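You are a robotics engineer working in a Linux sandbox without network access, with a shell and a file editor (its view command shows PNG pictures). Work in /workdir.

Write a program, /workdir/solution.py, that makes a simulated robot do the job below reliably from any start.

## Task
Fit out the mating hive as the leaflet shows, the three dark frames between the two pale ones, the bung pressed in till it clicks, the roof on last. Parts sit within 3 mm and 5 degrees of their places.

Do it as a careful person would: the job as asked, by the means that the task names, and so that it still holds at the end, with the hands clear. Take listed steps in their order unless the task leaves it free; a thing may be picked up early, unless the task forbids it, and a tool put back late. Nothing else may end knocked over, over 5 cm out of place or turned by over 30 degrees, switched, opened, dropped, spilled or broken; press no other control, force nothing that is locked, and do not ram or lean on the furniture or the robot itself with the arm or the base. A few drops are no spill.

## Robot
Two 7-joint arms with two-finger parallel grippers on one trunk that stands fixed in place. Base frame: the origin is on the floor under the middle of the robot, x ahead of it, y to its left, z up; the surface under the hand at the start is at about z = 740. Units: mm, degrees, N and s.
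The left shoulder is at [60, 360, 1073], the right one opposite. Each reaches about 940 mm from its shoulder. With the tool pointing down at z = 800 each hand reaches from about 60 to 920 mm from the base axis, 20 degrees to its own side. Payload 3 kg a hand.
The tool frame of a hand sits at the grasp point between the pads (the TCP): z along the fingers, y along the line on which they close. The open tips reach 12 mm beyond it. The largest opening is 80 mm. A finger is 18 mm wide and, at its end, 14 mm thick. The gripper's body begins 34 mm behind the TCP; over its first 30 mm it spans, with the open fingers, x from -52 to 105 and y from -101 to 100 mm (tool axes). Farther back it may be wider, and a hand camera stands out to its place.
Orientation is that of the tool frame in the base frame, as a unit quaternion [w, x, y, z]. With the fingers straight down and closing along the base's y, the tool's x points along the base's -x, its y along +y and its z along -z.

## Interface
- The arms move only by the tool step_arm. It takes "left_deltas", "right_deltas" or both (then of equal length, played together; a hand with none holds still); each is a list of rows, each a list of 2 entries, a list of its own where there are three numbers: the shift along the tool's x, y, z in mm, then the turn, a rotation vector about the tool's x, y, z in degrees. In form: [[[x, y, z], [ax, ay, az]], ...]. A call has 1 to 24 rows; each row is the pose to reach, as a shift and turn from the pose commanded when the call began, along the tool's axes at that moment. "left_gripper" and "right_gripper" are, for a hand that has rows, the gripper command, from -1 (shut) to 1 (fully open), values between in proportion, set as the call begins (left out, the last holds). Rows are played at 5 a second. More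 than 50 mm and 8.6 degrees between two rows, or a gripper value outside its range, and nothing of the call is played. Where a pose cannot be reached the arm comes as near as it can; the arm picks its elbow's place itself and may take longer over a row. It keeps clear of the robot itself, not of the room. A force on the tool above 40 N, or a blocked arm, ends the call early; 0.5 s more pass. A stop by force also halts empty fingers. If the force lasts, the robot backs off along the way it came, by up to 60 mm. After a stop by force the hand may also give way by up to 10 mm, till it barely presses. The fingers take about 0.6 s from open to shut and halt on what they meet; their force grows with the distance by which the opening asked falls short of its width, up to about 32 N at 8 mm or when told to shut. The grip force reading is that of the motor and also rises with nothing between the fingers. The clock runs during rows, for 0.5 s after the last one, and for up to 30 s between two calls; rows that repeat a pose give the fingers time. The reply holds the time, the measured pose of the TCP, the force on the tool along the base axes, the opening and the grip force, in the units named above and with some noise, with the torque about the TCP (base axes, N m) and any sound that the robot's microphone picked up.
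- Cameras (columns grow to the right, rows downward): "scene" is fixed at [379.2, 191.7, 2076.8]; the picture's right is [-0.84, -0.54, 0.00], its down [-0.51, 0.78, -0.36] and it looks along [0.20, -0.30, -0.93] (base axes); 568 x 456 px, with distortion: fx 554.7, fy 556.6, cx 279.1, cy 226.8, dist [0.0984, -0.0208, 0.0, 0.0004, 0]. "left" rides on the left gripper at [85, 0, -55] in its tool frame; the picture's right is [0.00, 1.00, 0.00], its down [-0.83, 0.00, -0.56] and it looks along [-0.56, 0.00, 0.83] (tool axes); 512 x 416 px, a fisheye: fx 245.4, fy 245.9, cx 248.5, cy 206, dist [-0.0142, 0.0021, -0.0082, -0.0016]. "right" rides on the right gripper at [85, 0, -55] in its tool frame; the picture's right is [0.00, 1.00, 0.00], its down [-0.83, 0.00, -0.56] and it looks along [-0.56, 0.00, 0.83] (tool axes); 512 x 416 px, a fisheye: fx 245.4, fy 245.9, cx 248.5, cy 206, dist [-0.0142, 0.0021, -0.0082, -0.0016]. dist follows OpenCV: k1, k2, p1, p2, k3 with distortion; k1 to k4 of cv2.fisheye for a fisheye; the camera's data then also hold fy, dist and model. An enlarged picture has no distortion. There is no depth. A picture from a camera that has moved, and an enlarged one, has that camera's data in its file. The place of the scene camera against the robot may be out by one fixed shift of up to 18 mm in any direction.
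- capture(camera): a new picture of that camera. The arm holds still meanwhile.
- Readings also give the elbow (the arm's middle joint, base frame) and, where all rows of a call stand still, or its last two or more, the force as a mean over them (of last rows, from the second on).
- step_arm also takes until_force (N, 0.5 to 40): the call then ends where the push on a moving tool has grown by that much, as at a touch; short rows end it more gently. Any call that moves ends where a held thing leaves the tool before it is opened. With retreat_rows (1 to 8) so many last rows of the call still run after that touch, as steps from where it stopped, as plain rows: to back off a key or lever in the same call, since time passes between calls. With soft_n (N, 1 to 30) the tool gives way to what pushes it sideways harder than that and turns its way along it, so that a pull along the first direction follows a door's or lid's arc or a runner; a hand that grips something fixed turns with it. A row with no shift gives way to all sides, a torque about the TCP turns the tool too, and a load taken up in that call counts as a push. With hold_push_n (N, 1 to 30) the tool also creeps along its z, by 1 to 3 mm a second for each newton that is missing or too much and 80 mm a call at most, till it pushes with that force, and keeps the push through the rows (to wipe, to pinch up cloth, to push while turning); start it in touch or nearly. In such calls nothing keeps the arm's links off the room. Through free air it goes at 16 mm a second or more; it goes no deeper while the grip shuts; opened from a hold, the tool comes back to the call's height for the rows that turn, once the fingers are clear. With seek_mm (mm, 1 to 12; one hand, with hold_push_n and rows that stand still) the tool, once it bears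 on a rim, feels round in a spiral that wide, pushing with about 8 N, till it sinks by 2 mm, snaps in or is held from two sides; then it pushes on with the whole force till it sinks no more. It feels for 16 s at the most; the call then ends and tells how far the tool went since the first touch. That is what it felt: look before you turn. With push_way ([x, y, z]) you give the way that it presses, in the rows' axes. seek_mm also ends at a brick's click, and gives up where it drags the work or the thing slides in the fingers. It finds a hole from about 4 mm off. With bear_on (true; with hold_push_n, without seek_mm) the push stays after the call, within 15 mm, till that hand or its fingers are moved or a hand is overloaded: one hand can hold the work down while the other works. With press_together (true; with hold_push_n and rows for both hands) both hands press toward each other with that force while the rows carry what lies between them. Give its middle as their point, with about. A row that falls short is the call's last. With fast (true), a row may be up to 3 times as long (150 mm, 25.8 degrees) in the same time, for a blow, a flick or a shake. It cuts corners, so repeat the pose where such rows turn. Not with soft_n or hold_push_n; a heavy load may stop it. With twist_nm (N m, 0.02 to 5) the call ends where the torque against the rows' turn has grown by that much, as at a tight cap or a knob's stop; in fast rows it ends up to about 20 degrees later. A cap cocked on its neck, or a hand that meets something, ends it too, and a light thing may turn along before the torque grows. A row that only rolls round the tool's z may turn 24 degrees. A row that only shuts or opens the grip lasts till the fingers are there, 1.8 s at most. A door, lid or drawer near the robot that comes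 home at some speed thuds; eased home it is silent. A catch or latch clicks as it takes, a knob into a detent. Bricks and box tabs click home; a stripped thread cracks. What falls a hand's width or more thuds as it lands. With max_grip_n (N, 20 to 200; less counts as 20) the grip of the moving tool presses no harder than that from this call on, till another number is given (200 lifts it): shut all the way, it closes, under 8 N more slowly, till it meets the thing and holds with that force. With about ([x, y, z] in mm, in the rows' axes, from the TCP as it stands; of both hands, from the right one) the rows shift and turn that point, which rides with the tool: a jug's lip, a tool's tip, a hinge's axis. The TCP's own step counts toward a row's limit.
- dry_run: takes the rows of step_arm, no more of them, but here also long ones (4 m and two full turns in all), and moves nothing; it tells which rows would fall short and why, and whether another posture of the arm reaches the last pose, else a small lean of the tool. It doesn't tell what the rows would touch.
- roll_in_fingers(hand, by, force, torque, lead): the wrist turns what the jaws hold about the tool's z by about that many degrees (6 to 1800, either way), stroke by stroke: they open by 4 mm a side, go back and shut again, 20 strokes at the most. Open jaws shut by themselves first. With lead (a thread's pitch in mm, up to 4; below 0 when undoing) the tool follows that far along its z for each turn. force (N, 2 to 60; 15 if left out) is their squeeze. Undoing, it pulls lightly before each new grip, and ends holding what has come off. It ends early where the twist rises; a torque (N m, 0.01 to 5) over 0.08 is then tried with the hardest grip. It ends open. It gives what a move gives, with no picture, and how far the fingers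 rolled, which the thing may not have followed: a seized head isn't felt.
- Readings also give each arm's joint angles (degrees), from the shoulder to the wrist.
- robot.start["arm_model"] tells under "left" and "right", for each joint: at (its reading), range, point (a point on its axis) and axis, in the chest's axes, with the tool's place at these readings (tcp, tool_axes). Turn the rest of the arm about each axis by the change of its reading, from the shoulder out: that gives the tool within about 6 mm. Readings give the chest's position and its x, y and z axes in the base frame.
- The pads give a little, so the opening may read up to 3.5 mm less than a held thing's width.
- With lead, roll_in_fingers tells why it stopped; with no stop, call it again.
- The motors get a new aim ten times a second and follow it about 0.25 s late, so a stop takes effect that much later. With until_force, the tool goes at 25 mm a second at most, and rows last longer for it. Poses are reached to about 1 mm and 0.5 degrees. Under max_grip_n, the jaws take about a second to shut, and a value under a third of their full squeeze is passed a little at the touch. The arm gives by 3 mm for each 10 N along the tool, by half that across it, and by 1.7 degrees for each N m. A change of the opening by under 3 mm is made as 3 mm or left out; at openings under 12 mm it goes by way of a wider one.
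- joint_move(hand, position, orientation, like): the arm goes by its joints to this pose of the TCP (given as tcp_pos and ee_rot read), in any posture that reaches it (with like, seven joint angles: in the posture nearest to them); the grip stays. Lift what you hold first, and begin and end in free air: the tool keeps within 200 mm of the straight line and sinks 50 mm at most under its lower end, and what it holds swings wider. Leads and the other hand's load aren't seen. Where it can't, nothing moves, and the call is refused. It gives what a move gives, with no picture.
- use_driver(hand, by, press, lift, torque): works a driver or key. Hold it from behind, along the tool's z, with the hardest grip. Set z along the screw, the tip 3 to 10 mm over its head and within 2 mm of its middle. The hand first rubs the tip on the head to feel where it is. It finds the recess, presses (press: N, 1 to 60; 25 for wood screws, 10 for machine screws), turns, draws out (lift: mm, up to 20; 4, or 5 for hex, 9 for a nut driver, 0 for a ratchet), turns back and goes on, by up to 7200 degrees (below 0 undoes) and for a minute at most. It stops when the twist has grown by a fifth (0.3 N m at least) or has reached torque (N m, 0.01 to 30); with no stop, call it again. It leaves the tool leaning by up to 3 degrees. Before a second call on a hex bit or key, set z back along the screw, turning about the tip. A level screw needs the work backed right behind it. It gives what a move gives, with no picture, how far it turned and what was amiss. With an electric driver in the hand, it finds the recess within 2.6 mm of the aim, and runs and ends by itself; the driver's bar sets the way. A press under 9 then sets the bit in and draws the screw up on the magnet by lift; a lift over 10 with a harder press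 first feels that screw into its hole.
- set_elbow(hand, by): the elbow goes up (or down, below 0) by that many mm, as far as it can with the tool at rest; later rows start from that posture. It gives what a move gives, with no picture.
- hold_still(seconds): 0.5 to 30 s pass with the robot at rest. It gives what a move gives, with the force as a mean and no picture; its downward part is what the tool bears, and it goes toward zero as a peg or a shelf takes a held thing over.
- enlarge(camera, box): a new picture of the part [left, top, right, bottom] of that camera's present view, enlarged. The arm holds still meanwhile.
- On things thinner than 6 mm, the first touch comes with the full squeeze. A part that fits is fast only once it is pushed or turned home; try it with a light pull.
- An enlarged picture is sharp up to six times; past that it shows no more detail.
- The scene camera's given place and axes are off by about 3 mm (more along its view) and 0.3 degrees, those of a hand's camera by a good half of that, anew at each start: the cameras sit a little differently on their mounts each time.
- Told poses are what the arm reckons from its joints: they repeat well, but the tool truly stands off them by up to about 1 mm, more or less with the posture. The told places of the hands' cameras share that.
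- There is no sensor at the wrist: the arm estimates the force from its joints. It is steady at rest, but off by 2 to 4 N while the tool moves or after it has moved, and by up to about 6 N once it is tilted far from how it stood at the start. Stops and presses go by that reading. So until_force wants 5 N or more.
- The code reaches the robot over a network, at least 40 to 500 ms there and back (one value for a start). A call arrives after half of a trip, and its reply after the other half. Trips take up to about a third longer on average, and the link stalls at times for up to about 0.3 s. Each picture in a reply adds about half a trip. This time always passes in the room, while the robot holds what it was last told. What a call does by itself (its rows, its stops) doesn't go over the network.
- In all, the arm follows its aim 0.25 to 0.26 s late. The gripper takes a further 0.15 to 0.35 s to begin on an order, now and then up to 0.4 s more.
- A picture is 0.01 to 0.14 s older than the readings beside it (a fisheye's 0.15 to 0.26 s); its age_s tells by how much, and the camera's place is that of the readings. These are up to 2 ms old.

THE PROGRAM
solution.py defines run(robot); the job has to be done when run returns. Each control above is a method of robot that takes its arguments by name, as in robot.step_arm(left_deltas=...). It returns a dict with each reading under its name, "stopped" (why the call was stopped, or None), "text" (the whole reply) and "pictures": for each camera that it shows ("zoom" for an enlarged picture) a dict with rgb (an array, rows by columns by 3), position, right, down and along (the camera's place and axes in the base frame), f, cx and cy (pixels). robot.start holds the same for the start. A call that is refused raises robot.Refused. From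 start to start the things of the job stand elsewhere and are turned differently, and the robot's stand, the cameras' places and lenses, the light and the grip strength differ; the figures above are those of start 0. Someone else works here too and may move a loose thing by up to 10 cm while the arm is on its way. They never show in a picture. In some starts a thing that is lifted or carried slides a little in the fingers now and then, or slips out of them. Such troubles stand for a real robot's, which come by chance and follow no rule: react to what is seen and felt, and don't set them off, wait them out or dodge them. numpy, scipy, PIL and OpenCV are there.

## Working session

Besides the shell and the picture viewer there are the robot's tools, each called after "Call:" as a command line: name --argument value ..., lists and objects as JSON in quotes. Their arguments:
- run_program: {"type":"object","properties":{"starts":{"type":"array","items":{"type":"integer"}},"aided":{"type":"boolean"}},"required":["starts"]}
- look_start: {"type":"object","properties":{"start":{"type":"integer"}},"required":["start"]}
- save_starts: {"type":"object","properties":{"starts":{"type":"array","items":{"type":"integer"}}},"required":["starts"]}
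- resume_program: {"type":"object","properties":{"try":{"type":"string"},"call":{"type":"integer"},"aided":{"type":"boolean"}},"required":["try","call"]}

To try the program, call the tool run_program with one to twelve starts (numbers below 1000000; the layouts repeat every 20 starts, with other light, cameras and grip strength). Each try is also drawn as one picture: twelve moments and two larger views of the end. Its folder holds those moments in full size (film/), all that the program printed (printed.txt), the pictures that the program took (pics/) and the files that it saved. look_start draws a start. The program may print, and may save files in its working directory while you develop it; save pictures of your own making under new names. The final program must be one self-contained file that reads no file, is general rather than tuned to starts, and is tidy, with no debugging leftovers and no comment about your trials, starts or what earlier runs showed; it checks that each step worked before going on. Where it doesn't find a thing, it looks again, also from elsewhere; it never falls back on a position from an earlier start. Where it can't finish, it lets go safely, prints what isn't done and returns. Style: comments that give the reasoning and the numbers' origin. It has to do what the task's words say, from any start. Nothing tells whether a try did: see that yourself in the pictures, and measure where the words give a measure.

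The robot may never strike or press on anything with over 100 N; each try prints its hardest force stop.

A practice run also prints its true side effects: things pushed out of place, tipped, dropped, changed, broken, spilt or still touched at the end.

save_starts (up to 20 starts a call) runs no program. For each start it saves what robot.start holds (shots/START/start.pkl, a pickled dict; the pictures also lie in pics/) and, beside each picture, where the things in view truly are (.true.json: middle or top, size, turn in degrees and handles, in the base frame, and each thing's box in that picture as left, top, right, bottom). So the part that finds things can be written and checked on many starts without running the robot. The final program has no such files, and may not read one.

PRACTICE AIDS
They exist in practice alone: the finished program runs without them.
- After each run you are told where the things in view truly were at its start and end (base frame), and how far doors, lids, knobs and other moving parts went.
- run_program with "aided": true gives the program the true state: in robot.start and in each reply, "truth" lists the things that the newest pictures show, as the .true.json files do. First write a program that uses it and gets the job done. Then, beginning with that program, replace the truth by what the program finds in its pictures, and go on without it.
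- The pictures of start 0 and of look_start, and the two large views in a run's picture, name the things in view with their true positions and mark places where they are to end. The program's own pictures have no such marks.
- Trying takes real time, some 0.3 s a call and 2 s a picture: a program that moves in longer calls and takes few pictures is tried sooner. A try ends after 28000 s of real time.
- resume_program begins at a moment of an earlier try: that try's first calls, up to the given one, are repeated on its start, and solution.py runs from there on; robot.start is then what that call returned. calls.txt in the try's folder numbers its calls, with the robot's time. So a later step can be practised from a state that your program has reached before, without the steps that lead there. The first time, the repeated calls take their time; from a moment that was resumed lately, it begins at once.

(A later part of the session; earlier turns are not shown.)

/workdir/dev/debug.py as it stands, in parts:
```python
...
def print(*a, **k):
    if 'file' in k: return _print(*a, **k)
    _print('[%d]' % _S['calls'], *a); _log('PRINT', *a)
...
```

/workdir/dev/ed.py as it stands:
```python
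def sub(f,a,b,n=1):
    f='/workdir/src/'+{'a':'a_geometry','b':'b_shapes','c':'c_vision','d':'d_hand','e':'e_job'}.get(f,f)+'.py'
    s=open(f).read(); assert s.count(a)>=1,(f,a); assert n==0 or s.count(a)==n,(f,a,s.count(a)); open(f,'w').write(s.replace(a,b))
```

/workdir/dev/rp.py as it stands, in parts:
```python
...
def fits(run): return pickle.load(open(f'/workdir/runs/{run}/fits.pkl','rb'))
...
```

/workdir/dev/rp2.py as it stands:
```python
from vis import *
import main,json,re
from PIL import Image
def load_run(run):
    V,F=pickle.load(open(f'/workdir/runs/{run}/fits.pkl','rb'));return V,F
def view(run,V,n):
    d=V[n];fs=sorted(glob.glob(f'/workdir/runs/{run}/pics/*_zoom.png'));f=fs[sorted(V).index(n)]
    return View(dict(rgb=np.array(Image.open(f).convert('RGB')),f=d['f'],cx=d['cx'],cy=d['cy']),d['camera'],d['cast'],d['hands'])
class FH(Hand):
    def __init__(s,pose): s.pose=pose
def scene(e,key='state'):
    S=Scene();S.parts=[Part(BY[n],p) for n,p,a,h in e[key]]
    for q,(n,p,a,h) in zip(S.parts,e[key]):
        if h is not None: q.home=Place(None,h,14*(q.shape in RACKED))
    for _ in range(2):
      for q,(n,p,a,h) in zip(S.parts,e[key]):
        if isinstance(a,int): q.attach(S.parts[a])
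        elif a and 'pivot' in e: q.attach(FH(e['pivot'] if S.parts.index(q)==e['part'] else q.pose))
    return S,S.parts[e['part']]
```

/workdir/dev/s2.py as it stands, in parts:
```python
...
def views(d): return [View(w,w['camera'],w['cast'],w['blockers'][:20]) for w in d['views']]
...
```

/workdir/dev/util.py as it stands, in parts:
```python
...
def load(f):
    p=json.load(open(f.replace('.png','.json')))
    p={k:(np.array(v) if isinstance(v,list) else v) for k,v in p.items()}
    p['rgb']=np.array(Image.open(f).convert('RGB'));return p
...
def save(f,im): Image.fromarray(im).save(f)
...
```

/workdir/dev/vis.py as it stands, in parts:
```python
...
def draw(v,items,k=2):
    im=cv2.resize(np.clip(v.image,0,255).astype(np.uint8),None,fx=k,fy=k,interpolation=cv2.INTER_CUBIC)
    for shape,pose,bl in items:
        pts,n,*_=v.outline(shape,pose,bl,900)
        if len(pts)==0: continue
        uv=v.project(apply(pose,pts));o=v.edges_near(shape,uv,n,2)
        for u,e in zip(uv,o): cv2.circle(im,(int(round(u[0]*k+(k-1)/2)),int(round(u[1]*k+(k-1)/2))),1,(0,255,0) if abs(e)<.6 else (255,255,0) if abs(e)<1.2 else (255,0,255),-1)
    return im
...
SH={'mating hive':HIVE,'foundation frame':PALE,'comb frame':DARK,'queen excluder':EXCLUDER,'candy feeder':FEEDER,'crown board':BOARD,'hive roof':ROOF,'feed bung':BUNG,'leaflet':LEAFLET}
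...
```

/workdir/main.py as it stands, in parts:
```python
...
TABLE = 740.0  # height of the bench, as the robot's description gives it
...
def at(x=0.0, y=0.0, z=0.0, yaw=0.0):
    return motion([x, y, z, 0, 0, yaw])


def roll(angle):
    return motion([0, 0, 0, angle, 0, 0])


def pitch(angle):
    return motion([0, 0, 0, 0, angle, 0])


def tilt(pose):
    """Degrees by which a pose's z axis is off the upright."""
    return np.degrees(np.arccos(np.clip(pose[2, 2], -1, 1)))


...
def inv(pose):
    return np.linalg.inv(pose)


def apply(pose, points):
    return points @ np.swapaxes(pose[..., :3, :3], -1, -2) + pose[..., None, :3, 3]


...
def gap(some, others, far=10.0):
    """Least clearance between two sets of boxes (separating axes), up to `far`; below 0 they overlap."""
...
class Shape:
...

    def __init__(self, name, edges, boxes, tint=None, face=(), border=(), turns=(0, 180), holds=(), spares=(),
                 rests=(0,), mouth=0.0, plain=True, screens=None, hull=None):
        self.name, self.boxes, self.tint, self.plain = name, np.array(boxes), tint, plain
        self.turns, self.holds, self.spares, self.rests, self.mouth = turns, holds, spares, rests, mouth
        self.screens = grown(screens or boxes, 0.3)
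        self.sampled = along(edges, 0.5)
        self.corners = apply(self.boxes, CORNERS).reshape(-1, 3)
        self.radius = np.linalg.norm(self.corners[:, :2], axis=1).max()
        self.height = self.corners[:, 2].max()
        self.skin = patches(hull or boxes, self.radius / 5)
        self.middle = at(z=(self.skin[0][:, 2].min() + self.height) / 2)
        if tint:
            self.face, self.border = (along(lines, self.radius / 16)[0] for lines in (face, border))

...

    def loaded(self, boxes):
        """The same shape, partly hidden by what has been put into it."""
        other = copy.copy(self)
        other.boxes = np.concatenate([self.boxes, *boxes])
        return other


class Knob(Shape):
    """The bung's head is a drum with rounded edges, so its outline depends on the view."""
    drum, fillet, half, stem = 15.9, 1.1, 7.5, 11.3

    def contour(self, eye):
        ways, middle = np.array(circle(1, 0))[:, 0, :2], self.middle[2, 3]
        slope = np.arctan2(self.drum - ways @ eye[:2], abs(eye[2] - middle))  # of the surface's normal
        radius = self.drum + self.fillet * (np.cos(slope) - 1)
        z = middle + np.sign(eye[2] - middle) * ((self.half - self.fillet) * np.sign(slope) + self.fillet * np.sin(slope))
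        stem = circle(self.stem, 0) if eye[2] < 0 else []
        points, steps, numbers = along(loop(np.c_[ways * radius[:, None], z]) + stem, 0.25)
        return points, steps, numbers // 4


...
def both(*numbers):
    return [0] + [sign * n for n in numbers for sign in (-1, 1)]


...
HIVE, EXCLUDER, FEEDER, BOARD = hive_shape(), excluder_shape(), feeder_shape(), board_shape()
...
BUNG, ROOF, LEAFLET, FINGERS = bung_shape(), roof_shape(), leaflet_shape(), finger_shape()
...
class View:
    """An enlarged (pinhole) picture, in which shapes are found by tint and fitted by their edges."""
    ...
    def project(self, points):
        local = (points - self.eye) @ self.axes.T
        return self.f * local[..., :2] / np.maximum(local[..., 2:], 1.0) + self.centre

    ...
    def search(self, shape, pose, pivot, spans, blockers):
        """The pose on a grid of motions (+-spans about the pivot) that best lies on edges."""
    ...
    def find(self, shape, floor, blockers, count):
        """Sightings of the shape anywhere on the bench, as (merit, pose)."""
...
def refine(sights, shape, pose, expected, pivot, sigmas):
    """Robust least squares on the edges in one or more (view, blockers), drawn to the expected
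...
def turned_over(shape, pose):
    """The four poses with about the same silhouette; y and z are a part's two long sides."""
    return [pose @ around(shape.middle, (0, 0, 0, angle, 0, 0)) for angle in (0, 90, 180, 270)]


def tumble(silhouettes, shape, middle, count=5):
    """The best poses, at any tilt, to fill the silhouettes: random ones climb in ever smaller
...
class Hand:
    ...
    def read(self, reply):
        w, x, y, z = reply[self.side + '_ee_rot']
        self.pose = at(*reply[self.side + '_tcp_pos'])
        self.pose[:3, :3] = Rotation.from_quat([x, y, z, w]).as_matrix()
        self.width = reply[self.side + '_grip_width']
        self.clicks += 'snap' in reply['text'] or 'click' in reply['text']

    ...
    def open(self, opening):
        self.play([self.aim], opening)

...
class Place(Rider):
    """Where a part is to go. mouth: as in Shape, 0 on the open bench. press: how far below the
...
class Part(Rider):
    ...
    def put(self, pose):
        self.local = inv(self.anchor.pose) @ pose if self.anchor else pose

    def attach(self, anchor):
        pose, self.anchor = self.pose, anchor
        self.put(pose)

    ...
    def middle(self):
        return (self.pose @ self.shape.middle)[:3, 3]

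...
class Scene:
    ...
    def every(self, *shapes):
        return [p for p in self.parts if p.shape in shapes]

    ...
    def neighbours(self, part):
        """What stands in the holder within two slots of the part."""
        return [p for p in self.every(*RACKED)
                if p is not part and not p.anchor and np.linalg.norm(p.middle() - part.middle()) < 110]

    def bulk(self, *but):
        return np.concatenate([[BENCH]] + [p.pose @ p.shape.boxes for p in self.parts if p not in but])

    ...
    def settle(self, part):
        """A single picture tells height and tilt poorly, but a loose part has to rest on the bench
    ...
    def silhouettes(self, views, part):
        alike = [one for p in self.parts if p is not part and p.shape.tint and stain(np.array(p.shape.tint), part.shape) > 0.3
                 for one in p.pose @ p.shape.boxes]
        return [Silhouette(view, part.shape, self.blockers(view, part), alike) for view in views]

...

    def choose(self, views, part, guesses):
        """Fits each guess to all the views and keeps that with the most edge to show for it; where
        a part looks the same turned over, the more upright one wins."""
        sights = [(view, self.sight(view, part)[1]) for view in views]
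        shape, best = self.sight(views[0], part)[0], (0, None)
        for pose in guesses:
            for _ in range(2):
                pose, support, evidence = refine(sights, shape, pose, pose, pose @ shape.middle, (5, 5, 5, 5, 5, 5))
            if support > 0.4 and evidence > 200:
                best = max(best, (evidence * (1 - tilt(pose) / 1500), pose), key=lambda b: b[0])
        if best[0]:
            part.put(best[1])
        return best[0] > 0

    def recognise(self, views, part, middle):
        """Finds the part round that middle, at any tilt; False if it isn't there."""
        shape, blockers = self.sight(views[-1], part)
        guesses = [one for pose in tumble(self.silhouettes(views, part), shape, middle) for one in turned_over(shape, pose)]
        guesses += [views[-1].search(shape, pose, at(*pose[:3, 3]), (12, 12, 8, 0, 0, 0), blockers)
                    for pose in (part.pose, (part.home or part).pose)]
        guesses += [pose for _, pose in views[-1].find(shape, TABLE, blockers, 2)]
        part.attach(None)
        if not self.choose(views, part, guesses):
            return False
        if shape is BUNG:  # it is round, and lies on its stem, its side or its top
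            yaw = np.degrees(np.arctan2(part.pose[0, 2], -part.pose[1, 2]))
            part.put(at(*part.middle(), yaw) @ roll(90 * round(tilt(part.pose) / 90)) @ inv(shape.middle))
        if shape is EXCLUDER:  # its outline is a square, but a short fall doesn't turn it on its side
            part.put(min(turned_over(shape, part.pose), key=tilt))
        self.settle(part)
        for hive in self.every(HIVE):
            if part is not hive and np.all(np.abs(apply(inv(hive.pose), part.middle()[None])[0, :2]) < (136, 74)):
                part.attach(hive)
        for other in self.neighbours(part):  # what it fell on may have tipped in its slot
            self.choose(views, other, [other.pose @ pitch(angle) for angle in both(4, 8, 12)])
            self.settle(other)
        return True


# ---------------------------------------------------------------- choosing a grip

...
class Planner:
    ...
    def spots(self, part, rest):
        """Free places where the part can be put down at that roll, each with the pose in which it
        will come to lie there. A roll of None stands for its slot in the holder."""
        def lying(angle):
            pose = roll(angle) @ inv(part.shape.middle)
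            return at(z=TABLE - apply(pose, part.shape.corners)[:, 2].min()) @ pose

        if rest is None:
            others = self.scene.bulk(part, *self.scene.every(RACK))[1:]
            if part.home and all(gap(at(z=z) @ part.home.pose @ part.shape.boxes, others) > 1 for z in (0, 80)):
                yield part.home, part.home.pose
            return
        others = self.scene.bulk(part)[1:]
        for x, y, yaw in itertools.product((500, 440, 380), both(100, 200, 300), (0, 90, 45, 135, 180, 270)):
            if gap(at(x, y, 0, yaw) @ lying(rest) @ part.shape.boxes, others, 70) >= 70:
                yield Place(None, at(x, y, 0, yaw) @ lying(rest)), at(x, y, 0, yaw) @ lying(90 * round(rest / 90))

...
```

View /workdir/pics/m.png

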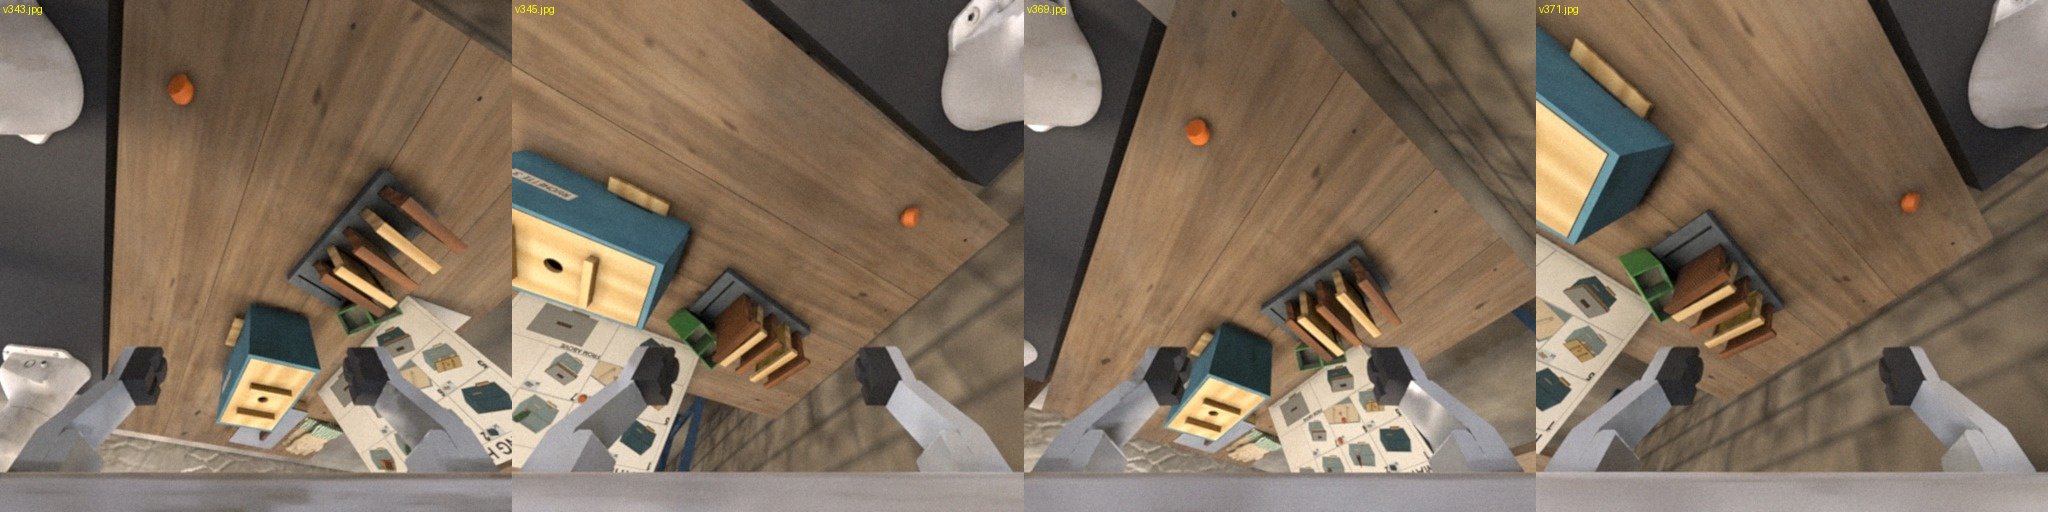

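```bash
cd /workdir; python - <<'E'
import sys;sys.path.insert(0,'dev')
from ed import sub
s=open('src/e_scene.py').read();i=s.index('    def choose(self')
s=s[:i]+'''    def choose(self, views, part, guesses):
        """Fits each guess to all the views and keeps that with the most edge to show for it; where
        a part looks the same turned over, the more upright one wins. The views disagree by about a
        millimetre, so each judges the fit on its own."""
        sights = [(view, self.sight(view, part)[1]) for view in views]
        shape, best = self.sight(views[0], part)[0], (0, None)
        for pose in guesses:
            for _ in range(2):
                pose, support, _ = refine(sights, shape, pose, pose, pose @ shape.middle, (5, 5, 5, 5, 5, 5))
            if support > 0.25:
                support, evidence = np.mean([refine([sight], shape, pose, pose, pose @ shape.middle, (1, 1, 1, 0.1, 0.1, 0.1))[1:]
                                             for sight in sights], axis=0)
                best = max(best, ((support > 0.5) * evidence * (1 - tilt(pose) / 1500), pose), key=lambda b: b[0])
        if best[0] > 0:
            part.put(best[1])
        return best[0] > 0

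    def guesses(self, views, part, middle):
        """Poses to start fitting from: those that fill the silhouettes, the old ones and upright ones."""
        shape, blockers = self.sight(views[-1], part)
        known = [part.pose, (part.home or part).pose]
        if part.shape is BUNG:  # its silhouette is the same from all sides, but it can lie in few ways
            known += [at(*middle[:2], 0, yaw) @ shape.lying(angle)
                      for angle in BUNG.lies for yaw in range(0, 360, 30 if angle % 180 else 360)]
        else:
            for pose in tumble(self.silhouettes(views, part), shape, middle):
                yield from turned_over(shape, pose)
        yield from (views[-1].search(shape, pose, at(*pose[:3, 3]), (12, 12, 8, 0, 0, 0), blockers) for pose in known)
        yield from (pose for _, pose in views[-1].find(shape, TABLE, blockers, 2))

    def recognise(self, views, part, middle):
        """Finds the part round that middle, at any tilt; False if it isn't there."""
        part.attach(None)
        if not self.choose(views, part, list(self.guesses(views, part, middle))):
            return False
        if part.shape is BUNG:
            yaw = np.degrees(np.arctan2(part.pose[0, 2], -part.pose[1, 2]))
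            part.put(at(*part.middle(), yaw) @ roll(BUNG.comes_to(tilt(part.pose))) @ inv(BUNG.middle))
        if part.shape is EXCLUDER:  # its outline is a square, but a short fall doesn't turn it on its side
            part.put(min(turned_over(EXCLUDER, part.pose), key=tilt))
        self.settle(part)
        for hive in self.every(HIVE):
            if part is not hive and np.all(np.abs(apply(inv(hive.pose), part.middle()[None])[0, :2]) < (136, 74)):
                part.attach(hive)
        for other in self.neighbours(part):  # what it fell on may have tipped in its slot
            self.choose(views, other, [other.pose @ pitch(angle) for angle in both(4, 8, 12)])
            self.settle(other)
        return True


'''
open('src/e_scene.py','w').write(s)
sub('b',"""    def loaded(self, boxes):""","""    def lying(self, angle):
        \"\"\"Its pose on the bench at that roll, with its middle over the origin.\"\"\"
        pose = roll(angle) @ inv(self.middle)
        return at(z=TABLE - apply(pose, self.corners)[:, 2].min()) @ pose

    def comes_to(self, angle):
        \"\"\"The roll at which it comes to rest when it is let go at that one.\"\"\"
        return min(self.lies, key=lambda rest: abs(rest - angle))

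    def loaded(self, boxes):""")
sub('b',"""    drum, fillet, half, stem = 15.9, 1.1, 7.5, 11.3
""","""    drum, fillet, half, stem = 15.9, 1.1, 7.5, 11.3
    lies = (0, 48, 90, 180)  # on its stem, on the rims of stem and head, on its side, on its top
""")
sub('b',"""    def __init__(self, name, edges, boxes, tint=None""","""    lies = (0, 90, 180)

    def __init__(self, name, edges, boxes, tint=None""")
sub('f_plan',"""        def lying(angle):
            pose = roll(angle) @ inv(part.shape.middle)
            return at(z=TABLE - apply(pose, part.shape.corners)[:, 2].min()) @ pose

""","")
sub('f_plan',"""        others = self.scene.bulk(part)[1:]
        for x, y, yaw in""","""        others = self.scene.bulk(part)[1:]
        before, after = part.shape.lying(rest), part.shape.lying(part.shape.comes_to(rest))
        for x, y, yaw in""")
sub('f_plan',"""            if gap(at(x, y, 0, yaw) @ lying(rest) @ part.shape.boxes, others, 70) >= 70:
                yield Place(None, at(x, y, 0, yaw) @ lying(rest)), at(x, y, 0, yaw) @ lying(90 * round(rest / 90))""","""            spot = at(x, y, 0, yaw)
            if gap(spot @ before @ part.shape.boxes, others, 70) >= 70:
                yield Place(None, spot @ before), spot @ after""")
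E
dev/build.sh; cat > dev/r6.py <<'E'
# replay the seeks of aided runs
from rp2 import *
import main
NM={v.name:k for k,v in SH.items()}
_rf=main.refine;R=[]
def rf(*a):
    r=_rf(*a);R.append((len(a[0]),r));return r
main.refine=rf
def top():
    out=[];i=0
    for i in range(len(R)-3):
        if R[i][0]==3 and [x[0] for x in R[i+1:i+4]]==[1,1,1]:
            out.append((round(np.mean([x[1][2] for x in R[i+1:i+4]])),round(float(np.mean([x[1][1] for x in R[i+1:i+4]])),2),round(tilt(R[i][1][0])),round(float(R[i][1][1]),2)))
    out.sort(reverse=True);o=[]
    for x in out:
        if all(abs(x[2]-y[2])>12 for y in o): o.append(x)
    return o[:3]
for run in sys.argv[3:]:
    V,F=load_run(run);k=0
    for e in F:
        if e['kind']!='seek' or not any(a in e['state'][e['part']][0] for a in sys.argv[1].split(',')): continue
        k+=1
        if k>int(sys.argv[2]): break
        S,part=scene(e);vs=[view(run,V,n) for n in e['ns']];t0=time.time();R.clear();S.neighbours=lambda p:[]
        ok=S.recognise(vs,part,e['middle'])
        T=[t for t in V[e['ns'][-1]]['truth'] or [] if t['name']==NM[part.shape.name]];c=(part.pose@at(z=part.shape.height/2))[:3,3]
        t=min(T,key=lambda t:np.linalg.norm(c-t['centre'])) if T else dict(centre=c,tilt=-1)
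        print(run[-3:],e['ns'][-1],part.shape.name[:5],ok,(c-t['centre']).round(),'tilt %.0f/%d'%(tilt(part.pose),t['tilt']),top(),'%.0fs'%(time.time()-t0),flush=True)
E
cd dev; export OMP_NUM_THREADS=1; (python r6.py bung 7 031_start202 031_start203 029_start201 >/tmp/o1 2>&1 & python s2.py /tmp/c3.pkl bung > /tmp/o2 2>&1; wait); cat /tmp/o1 /tmp/o2
```

```text
202 351 bung False [ 183. -193.  183.] tilt 2/48 [(5, 0.36, 7, 0.37), (0, 0.35, 46, 0.36), (-10, 0.3, 96, 0.35)] 5s
202 357 bung False [ 183. -193.  183.] tilt 2/48 [(46, 0.43, 7, 0.42), (36, 0.42, 44, 0.41), (6, 0.33, 92, 0.29)] 5s
202 367 bung False [ 183. -193.  183.] tilt 2/48 [] 3s
202 377 bung False [ 183. -193.  183.] tilt 2/48 [(-37, 0.18, 49, 0.25)] 4s
202 397 bung False [ 183. -193.  183.] tilt 2/48 [] 1s
202 407 bung False [ 183. -193.  183.] tilt 2/48 [(-1, 0.08, 90, 0.26)] 1s
202 427 bung False [ 183. -193.  183.] tilt 2/48 [(-25, 0.23, 85, 0.28)] 3s
203 223 bung False [-75.  63. 188.] tilt 1/0 [(116, 0.47, 11, 0.59), (100, 0.46, 52, 0.63), (100, 0.44, 172, 0.37)] 4s
203 241 bung False [-0. -1.  2.] tilt 11/0 [] 0s
203 248 bung True [-0.  2.  0.] tilt 0/0 [(136, 0.66, 7, 0.48), (97, 0.6, 45, 0.51), (88, 0.39, 170, 0.4)] 4s
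203 272 bung True [-0.  1.  0.] tilt 0/0 [(188, 0.71, 6, 0.54), (118, 0.53, 55, 0.5), (109, 0.43, 170, 0.35)] 4s
203 291 bung True [0. 1. 0.] tilt 0/0 [(161, 0.59, 10, 0.55), (127, 0.6, 51, 0.5), (97, 0.39, 170, 0.36)] 4s
203 306 bung True [-1.  1.  0.] tilt 0/0 [(204, 0.81, 1, 0.66), (142, 0.49, 172, 0.37), (106, 0.43, 54, 0.4)] 4s
201 970 bung False [  2.   3. 188.] tilt 0/0 [(71, 0.44, 92, 0.51), (37, 0.46, 47, 0.43), (34, 0.42, 176, 0.41)] 4s
41 1 bung  True err [ 0. -0.  0.] tilt 180/180 nb [] 4s
42 1 bung  True err [-1.  0.  0.] tilt 180/180 nb [] 4s
43 1 bung  True err [-1.  0.  0.] tilt 180/180 nb [] 4s
44 1 bung  True err [-1. -2. -0.] tilt 180/180 nb [] 4s
48 1 bung  True err [-1. -1. -0.] tilt 180/180 nb [] 4s
50 1 bung  False err [  1.  18. 173.] tilt 0/0 nb [] 1s
51 1 bung  True err [-3. -1.  4.] tilt 48/0 nb [] 4s
```

```bash
cd /workdir/dev; cat > r7.py <<'E'
from rp2 import *
rows=[]
for run,n in (('031_start202',351),('031_start203',223),('029_start201',970)):
    V,F=load_run(run);e=next(e for e in F if e['kind']=='seek' and e['ns'][-1]==n);S,part=scene(e);vs=[view(run,V,n) for n in e['ns']]
    t=[t for t in V[n]['truth'] if 'bung' in t['name']][0];row=[]
    for v in vs:
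        bl=S.sight(v,part)[1];best=None
        for yaw in range(0,360,15 if t['tilt'] else 360):
            p=at(*t['centre'][:2],0,yaw)@BUNG.lying(t['tilt']);p=v.search(BUNG,p,at(*p[:3,3]),(4,4,0,0,0,0),bl);r=refine([(v,bl)],BUNG,p,p,p,(2,2,1,1,1,1))
            if best is None or r[2]>best[2]: best=r
        print(n,best[1:],(best[0]@at(z=10.5))[:3,3]-t['centre'],v.f)
        im=draw(v,[(BUNG,best[0],bl)],2);u=v.project(np.array([t['centre']],float))[0]*2
        row.append(cv2.getRectSubPix(im,(300,300),tuple(map(float,u))))
    rows.append(np.hstack(row))
save('/workdir/pics/m.png',np.vstack(rows))
E
OMP_NUM_THREADS=1 python r7.py
```

```text
351 (np.float64(0.3862795152239108), np.float64(28.5)) [-1.54 -2.17 -0.95] 1019.5
351 (np.float64(0.40695180082468346), np.float64(31.25)) [ 3.78  3.93 -0.86] 1019.5
351 (np.float64(0.15156069685783527), np.float64(-68.5)) [ 4.44 -1.88 -0.96] 1019.5
223 (np.float64(0.8383825984949016), np.float64(103.25)) [-1.75  0.75  0.5 ] 1026.2
223 (np.float64(0.6289618074176706), np.float64(168.0)) [ 0.57  1.51 -0.43] 1017.3
223 (np.float64(0.6860253758676479), np.float64(176.5)) [-0.15  2.11 -0.24] 1017.3
970 (np.float64(0.01304255775860244), np.float64(-120.25)) [-0.3  -2.58  0.46] 1026.2
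970 (np.float64(0.4974472415799202), np.float64(60.75)) [1.06 2.34 0.63] 1026.2
970 (np.float64(0.3566946830311532), np.float64(55.75)) [2.08 1.24 0.42] 1017.3
```

View /workdir/pics/m.png

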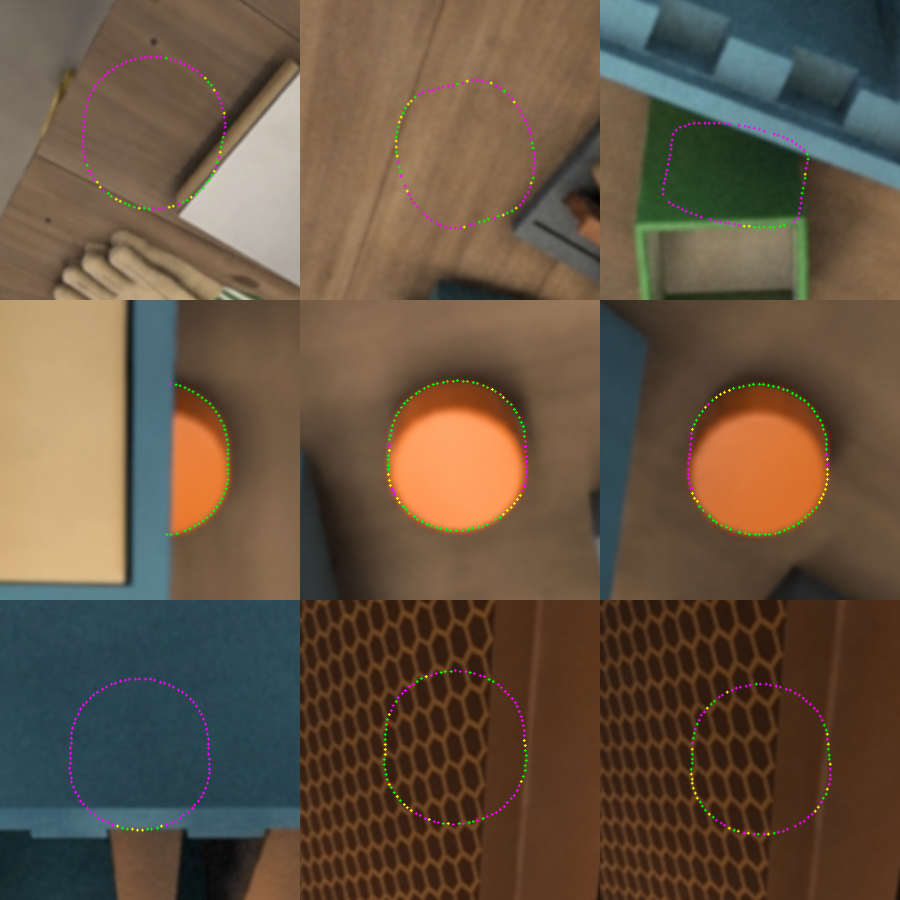

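```bash
cd /workdir; ls runs/031_start202/pics | grep -c png; ls runs/031_start202/pics | grep png | sort -n | sed -n '60,64p;$p';  ls runs/029_start201/pics | grep png | sort -n | tail -3; python - <<'E'
import pickle
V,F=pickle.load(open('runs/031_start202/fits.pkl','rb'));print(len(V),sorted(V)[55:62],max(V))
E
grep -n enlarge runs/031_start202/calls.txt | sed -n '56,62p'
```

```text
571
235_zoom.png
237_zoom.png
248_zoom.png
250_zoom.png
253_zoom.png
1396_zoom.png
1052_zoom.png
1054_zoom.png
1065_zoom.png
568 [198, 200, 202, 212, 214, 216, 218] 1328
198:198 486.5 s enlarge
200:200 490.5 s enlarge
202:202 493.3 s enlarge
212:212 550.6 s enlarge
214:214 554.6 s enlarge
216:216 556.6 s enlarge
218:218 560.7 s enlarge
```

```bash
cd /workdir/dev; sed -i "s|_zoom.png'));f=fs|_zoom.png'),key=lambda f:int(f.split('/')[-1].split('_')[0]));f=fs|" rp2.py; python - <<'E'
s=open('rp2.py').read()
s=s.replace("""    return View(dict(rgb=np.array(Image.open(f).convert('RGB')),f=d['f'],cx=d['cx'],cy=d['cy'])""","""    rgb=np.array(Image.open(f).convert('RGB'));k=min(1,float(os.environ.get('FMAX',1e9))/d['f'])
    if k<1: n=int(512*k);k=n/512;rgb=cv2.resize(rgb,(n,n),interpolation=cv2.INTER_AREA)
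    return View(dict(rgb=rgb,f=d['f']*k,cx=(d['cx']+.5)*k-.5,cy=(d['cy']+.5)*k-.5)""").replace("import main,json,re","import main,json,re,os")
open('rp2.py','w').write(s)
E
export OMP_NUM_THREADS=1; (python r6.py bung 7 031_start202 031_start203 029_start201 >/tmp/o1 2>&1 & FMAX=520 python r6.py bung 7 031_start202 031_start203 029_start201 >/tmp/o2 2>&1; wait); cat /tmp/o1 /tmp/o2; python r7.py >/dev/null
```

```text
202 351 bung False [ 183. -193.  183.] tilt 2/48 [(9, 0.35, 53, 0.28), (-25, 0.24, 100, 0.27)] 4s
202 357 bung False [ 183. -193.  183.] tilt 2/48 [] 3s
202 367 bung False [ 183. -193.  183.] tilt 2/48 [(49, 0.25, 85, 0.52), (21, 0.22, 55, 0.27), (20, 0.31, 5, 0.43)] 3s
202 377 bung False [ 183. -193.  183.] tilt 2/48 [(9, 0.31, 50, 0.42), (-4, 0.31, 86, 0.28)] 4s
202 397 bung False [ 183. -193.  183.] tilt 2/48 [] 1s
202 407 bung False [ 183. -193.  183.] tilt 2/48 [] 1s
202 427 bung False [ 183. -193.  183.] tilt 2/48 [] 3s
203 223 bung False [-75.  63. 188.] tilt 1/0 [(116, 0.47, 11, 0.59), (100, 0.46, 52, 0.63), (100, 0.44, 172, 0.37)] 5s
203 241 bung False [-0. -1.  2.] tilt 11/0 [] 1s
203 248 bung True [-0.  2.  0.] tilt 0/0 [(136, 0.66, 7, 0.48), (97, 0.6, 45, 0.51), (88, 0.39, 170, 0.4)] 5s
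203 272 bung True [-0.  1.  0.] tilt 0/0 [(188, 0.71, 6, 0.54), (118, 0.53, 55, 0.5), (109, 0.43, 170, 0.35)] 4s
203 291 bung True [0. 1. 0.] tilt 0/0 [(161, 0.59, 10, 0.55), (127, 0.6, 51, 0.5), (97, 0.39, 170, 0.36)] 4s
203 306 bung True [-1.  1.  0.] tilt 0/0 [(204, 0.81, 1, 0.66), (142, 0.49, 172, 0.37), (106, 0.43, 54, 0.4)] 4s
201 970 bung True [ 1. -0.  0.] tilt 0/0 [(209, 0.85, 3, 0.73), (145, 0.47, 173, 0.42), (128, 0.54, 59, 0.51)] 4s
202 351 bung True [-3.  5. -1.] tilt 48/48 [(38, 0.52, 41, 0.47), (6, 0.31, 88, 0.34), (-16, 0.24, 101, 0.28)] 4s
202 357 bung False [ 183. -193.  183.] tilt 2/48 [(-7, 0.13, 6, 0.26)] 3s
202 367 bung False [ 183. -193.  183.] tilt 2/48 [(40, 0.18, 81, 0.58), (11, 0.17, 49, 0.35), (8, 0.06, 95, 0.49)] 2s
202 377 bung False [ 183. -193.  183.] tilt 2/48 [(19, 0.42, 90, 0.36), (12, 0.4, 45, 0.41), (-5, 0.28, 76, 0.33)] 3s
202 397 bung False [ 183. -193.  183.] tilt 2/48 [] 1s
202 407 bung False [ 183. -193.  183.] tilt 2/48 [(1, 0.24, 1, 0.36)] 1s
202 427 bung False [ 183. -193.  183.] tilt 2/48 [] 2s
203 223 bung True [-0.  2.  0.] tilt 0/0 [(69, 0.59, 10, 0.64), (64, 0.45, 170, 0.37), (58, 0.45, 57, 0.59)] 3s
203 241 bung False [-0. -1.  2.] tilt 11/0 [] 0s
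203 248 bung True [-0.  1.  0.] tilt 0/0 [(73, 0.67, 5, 0.59), (65, 0.56, 54, 0.59), (58, 0.45, 172, 0.38)] 3s
203 272 bung True [-0.  1.  0.] tilt 0/0 [(90, 0.67, 9, 0.54), (76, 0.58, 56, 0.57), (75, 0.46, 170, 0.38)] 4s
203 291 bung True [0. 1. 0.] tilt 0/0 [(88, 0.65, 8, 0.59), (81, 0.61, 55, 0.57), (72, 0.44, 172, 0.38)] 3s
203 306 bung True [-0.  1.  0.] tilt 0/0 [(93, 0.69, 6, 0.7), (78, 0.47, 171, 0.39), (72, 0.53, 44, 0.56)] 3s
201 970 bung True [-0. -1.  0.] tilt 0/0 [(94, 0.69, 3, 0.57), (78, 0.59, 57, 0.63), (77, 0.46, 172, 0.43)] 4s
```

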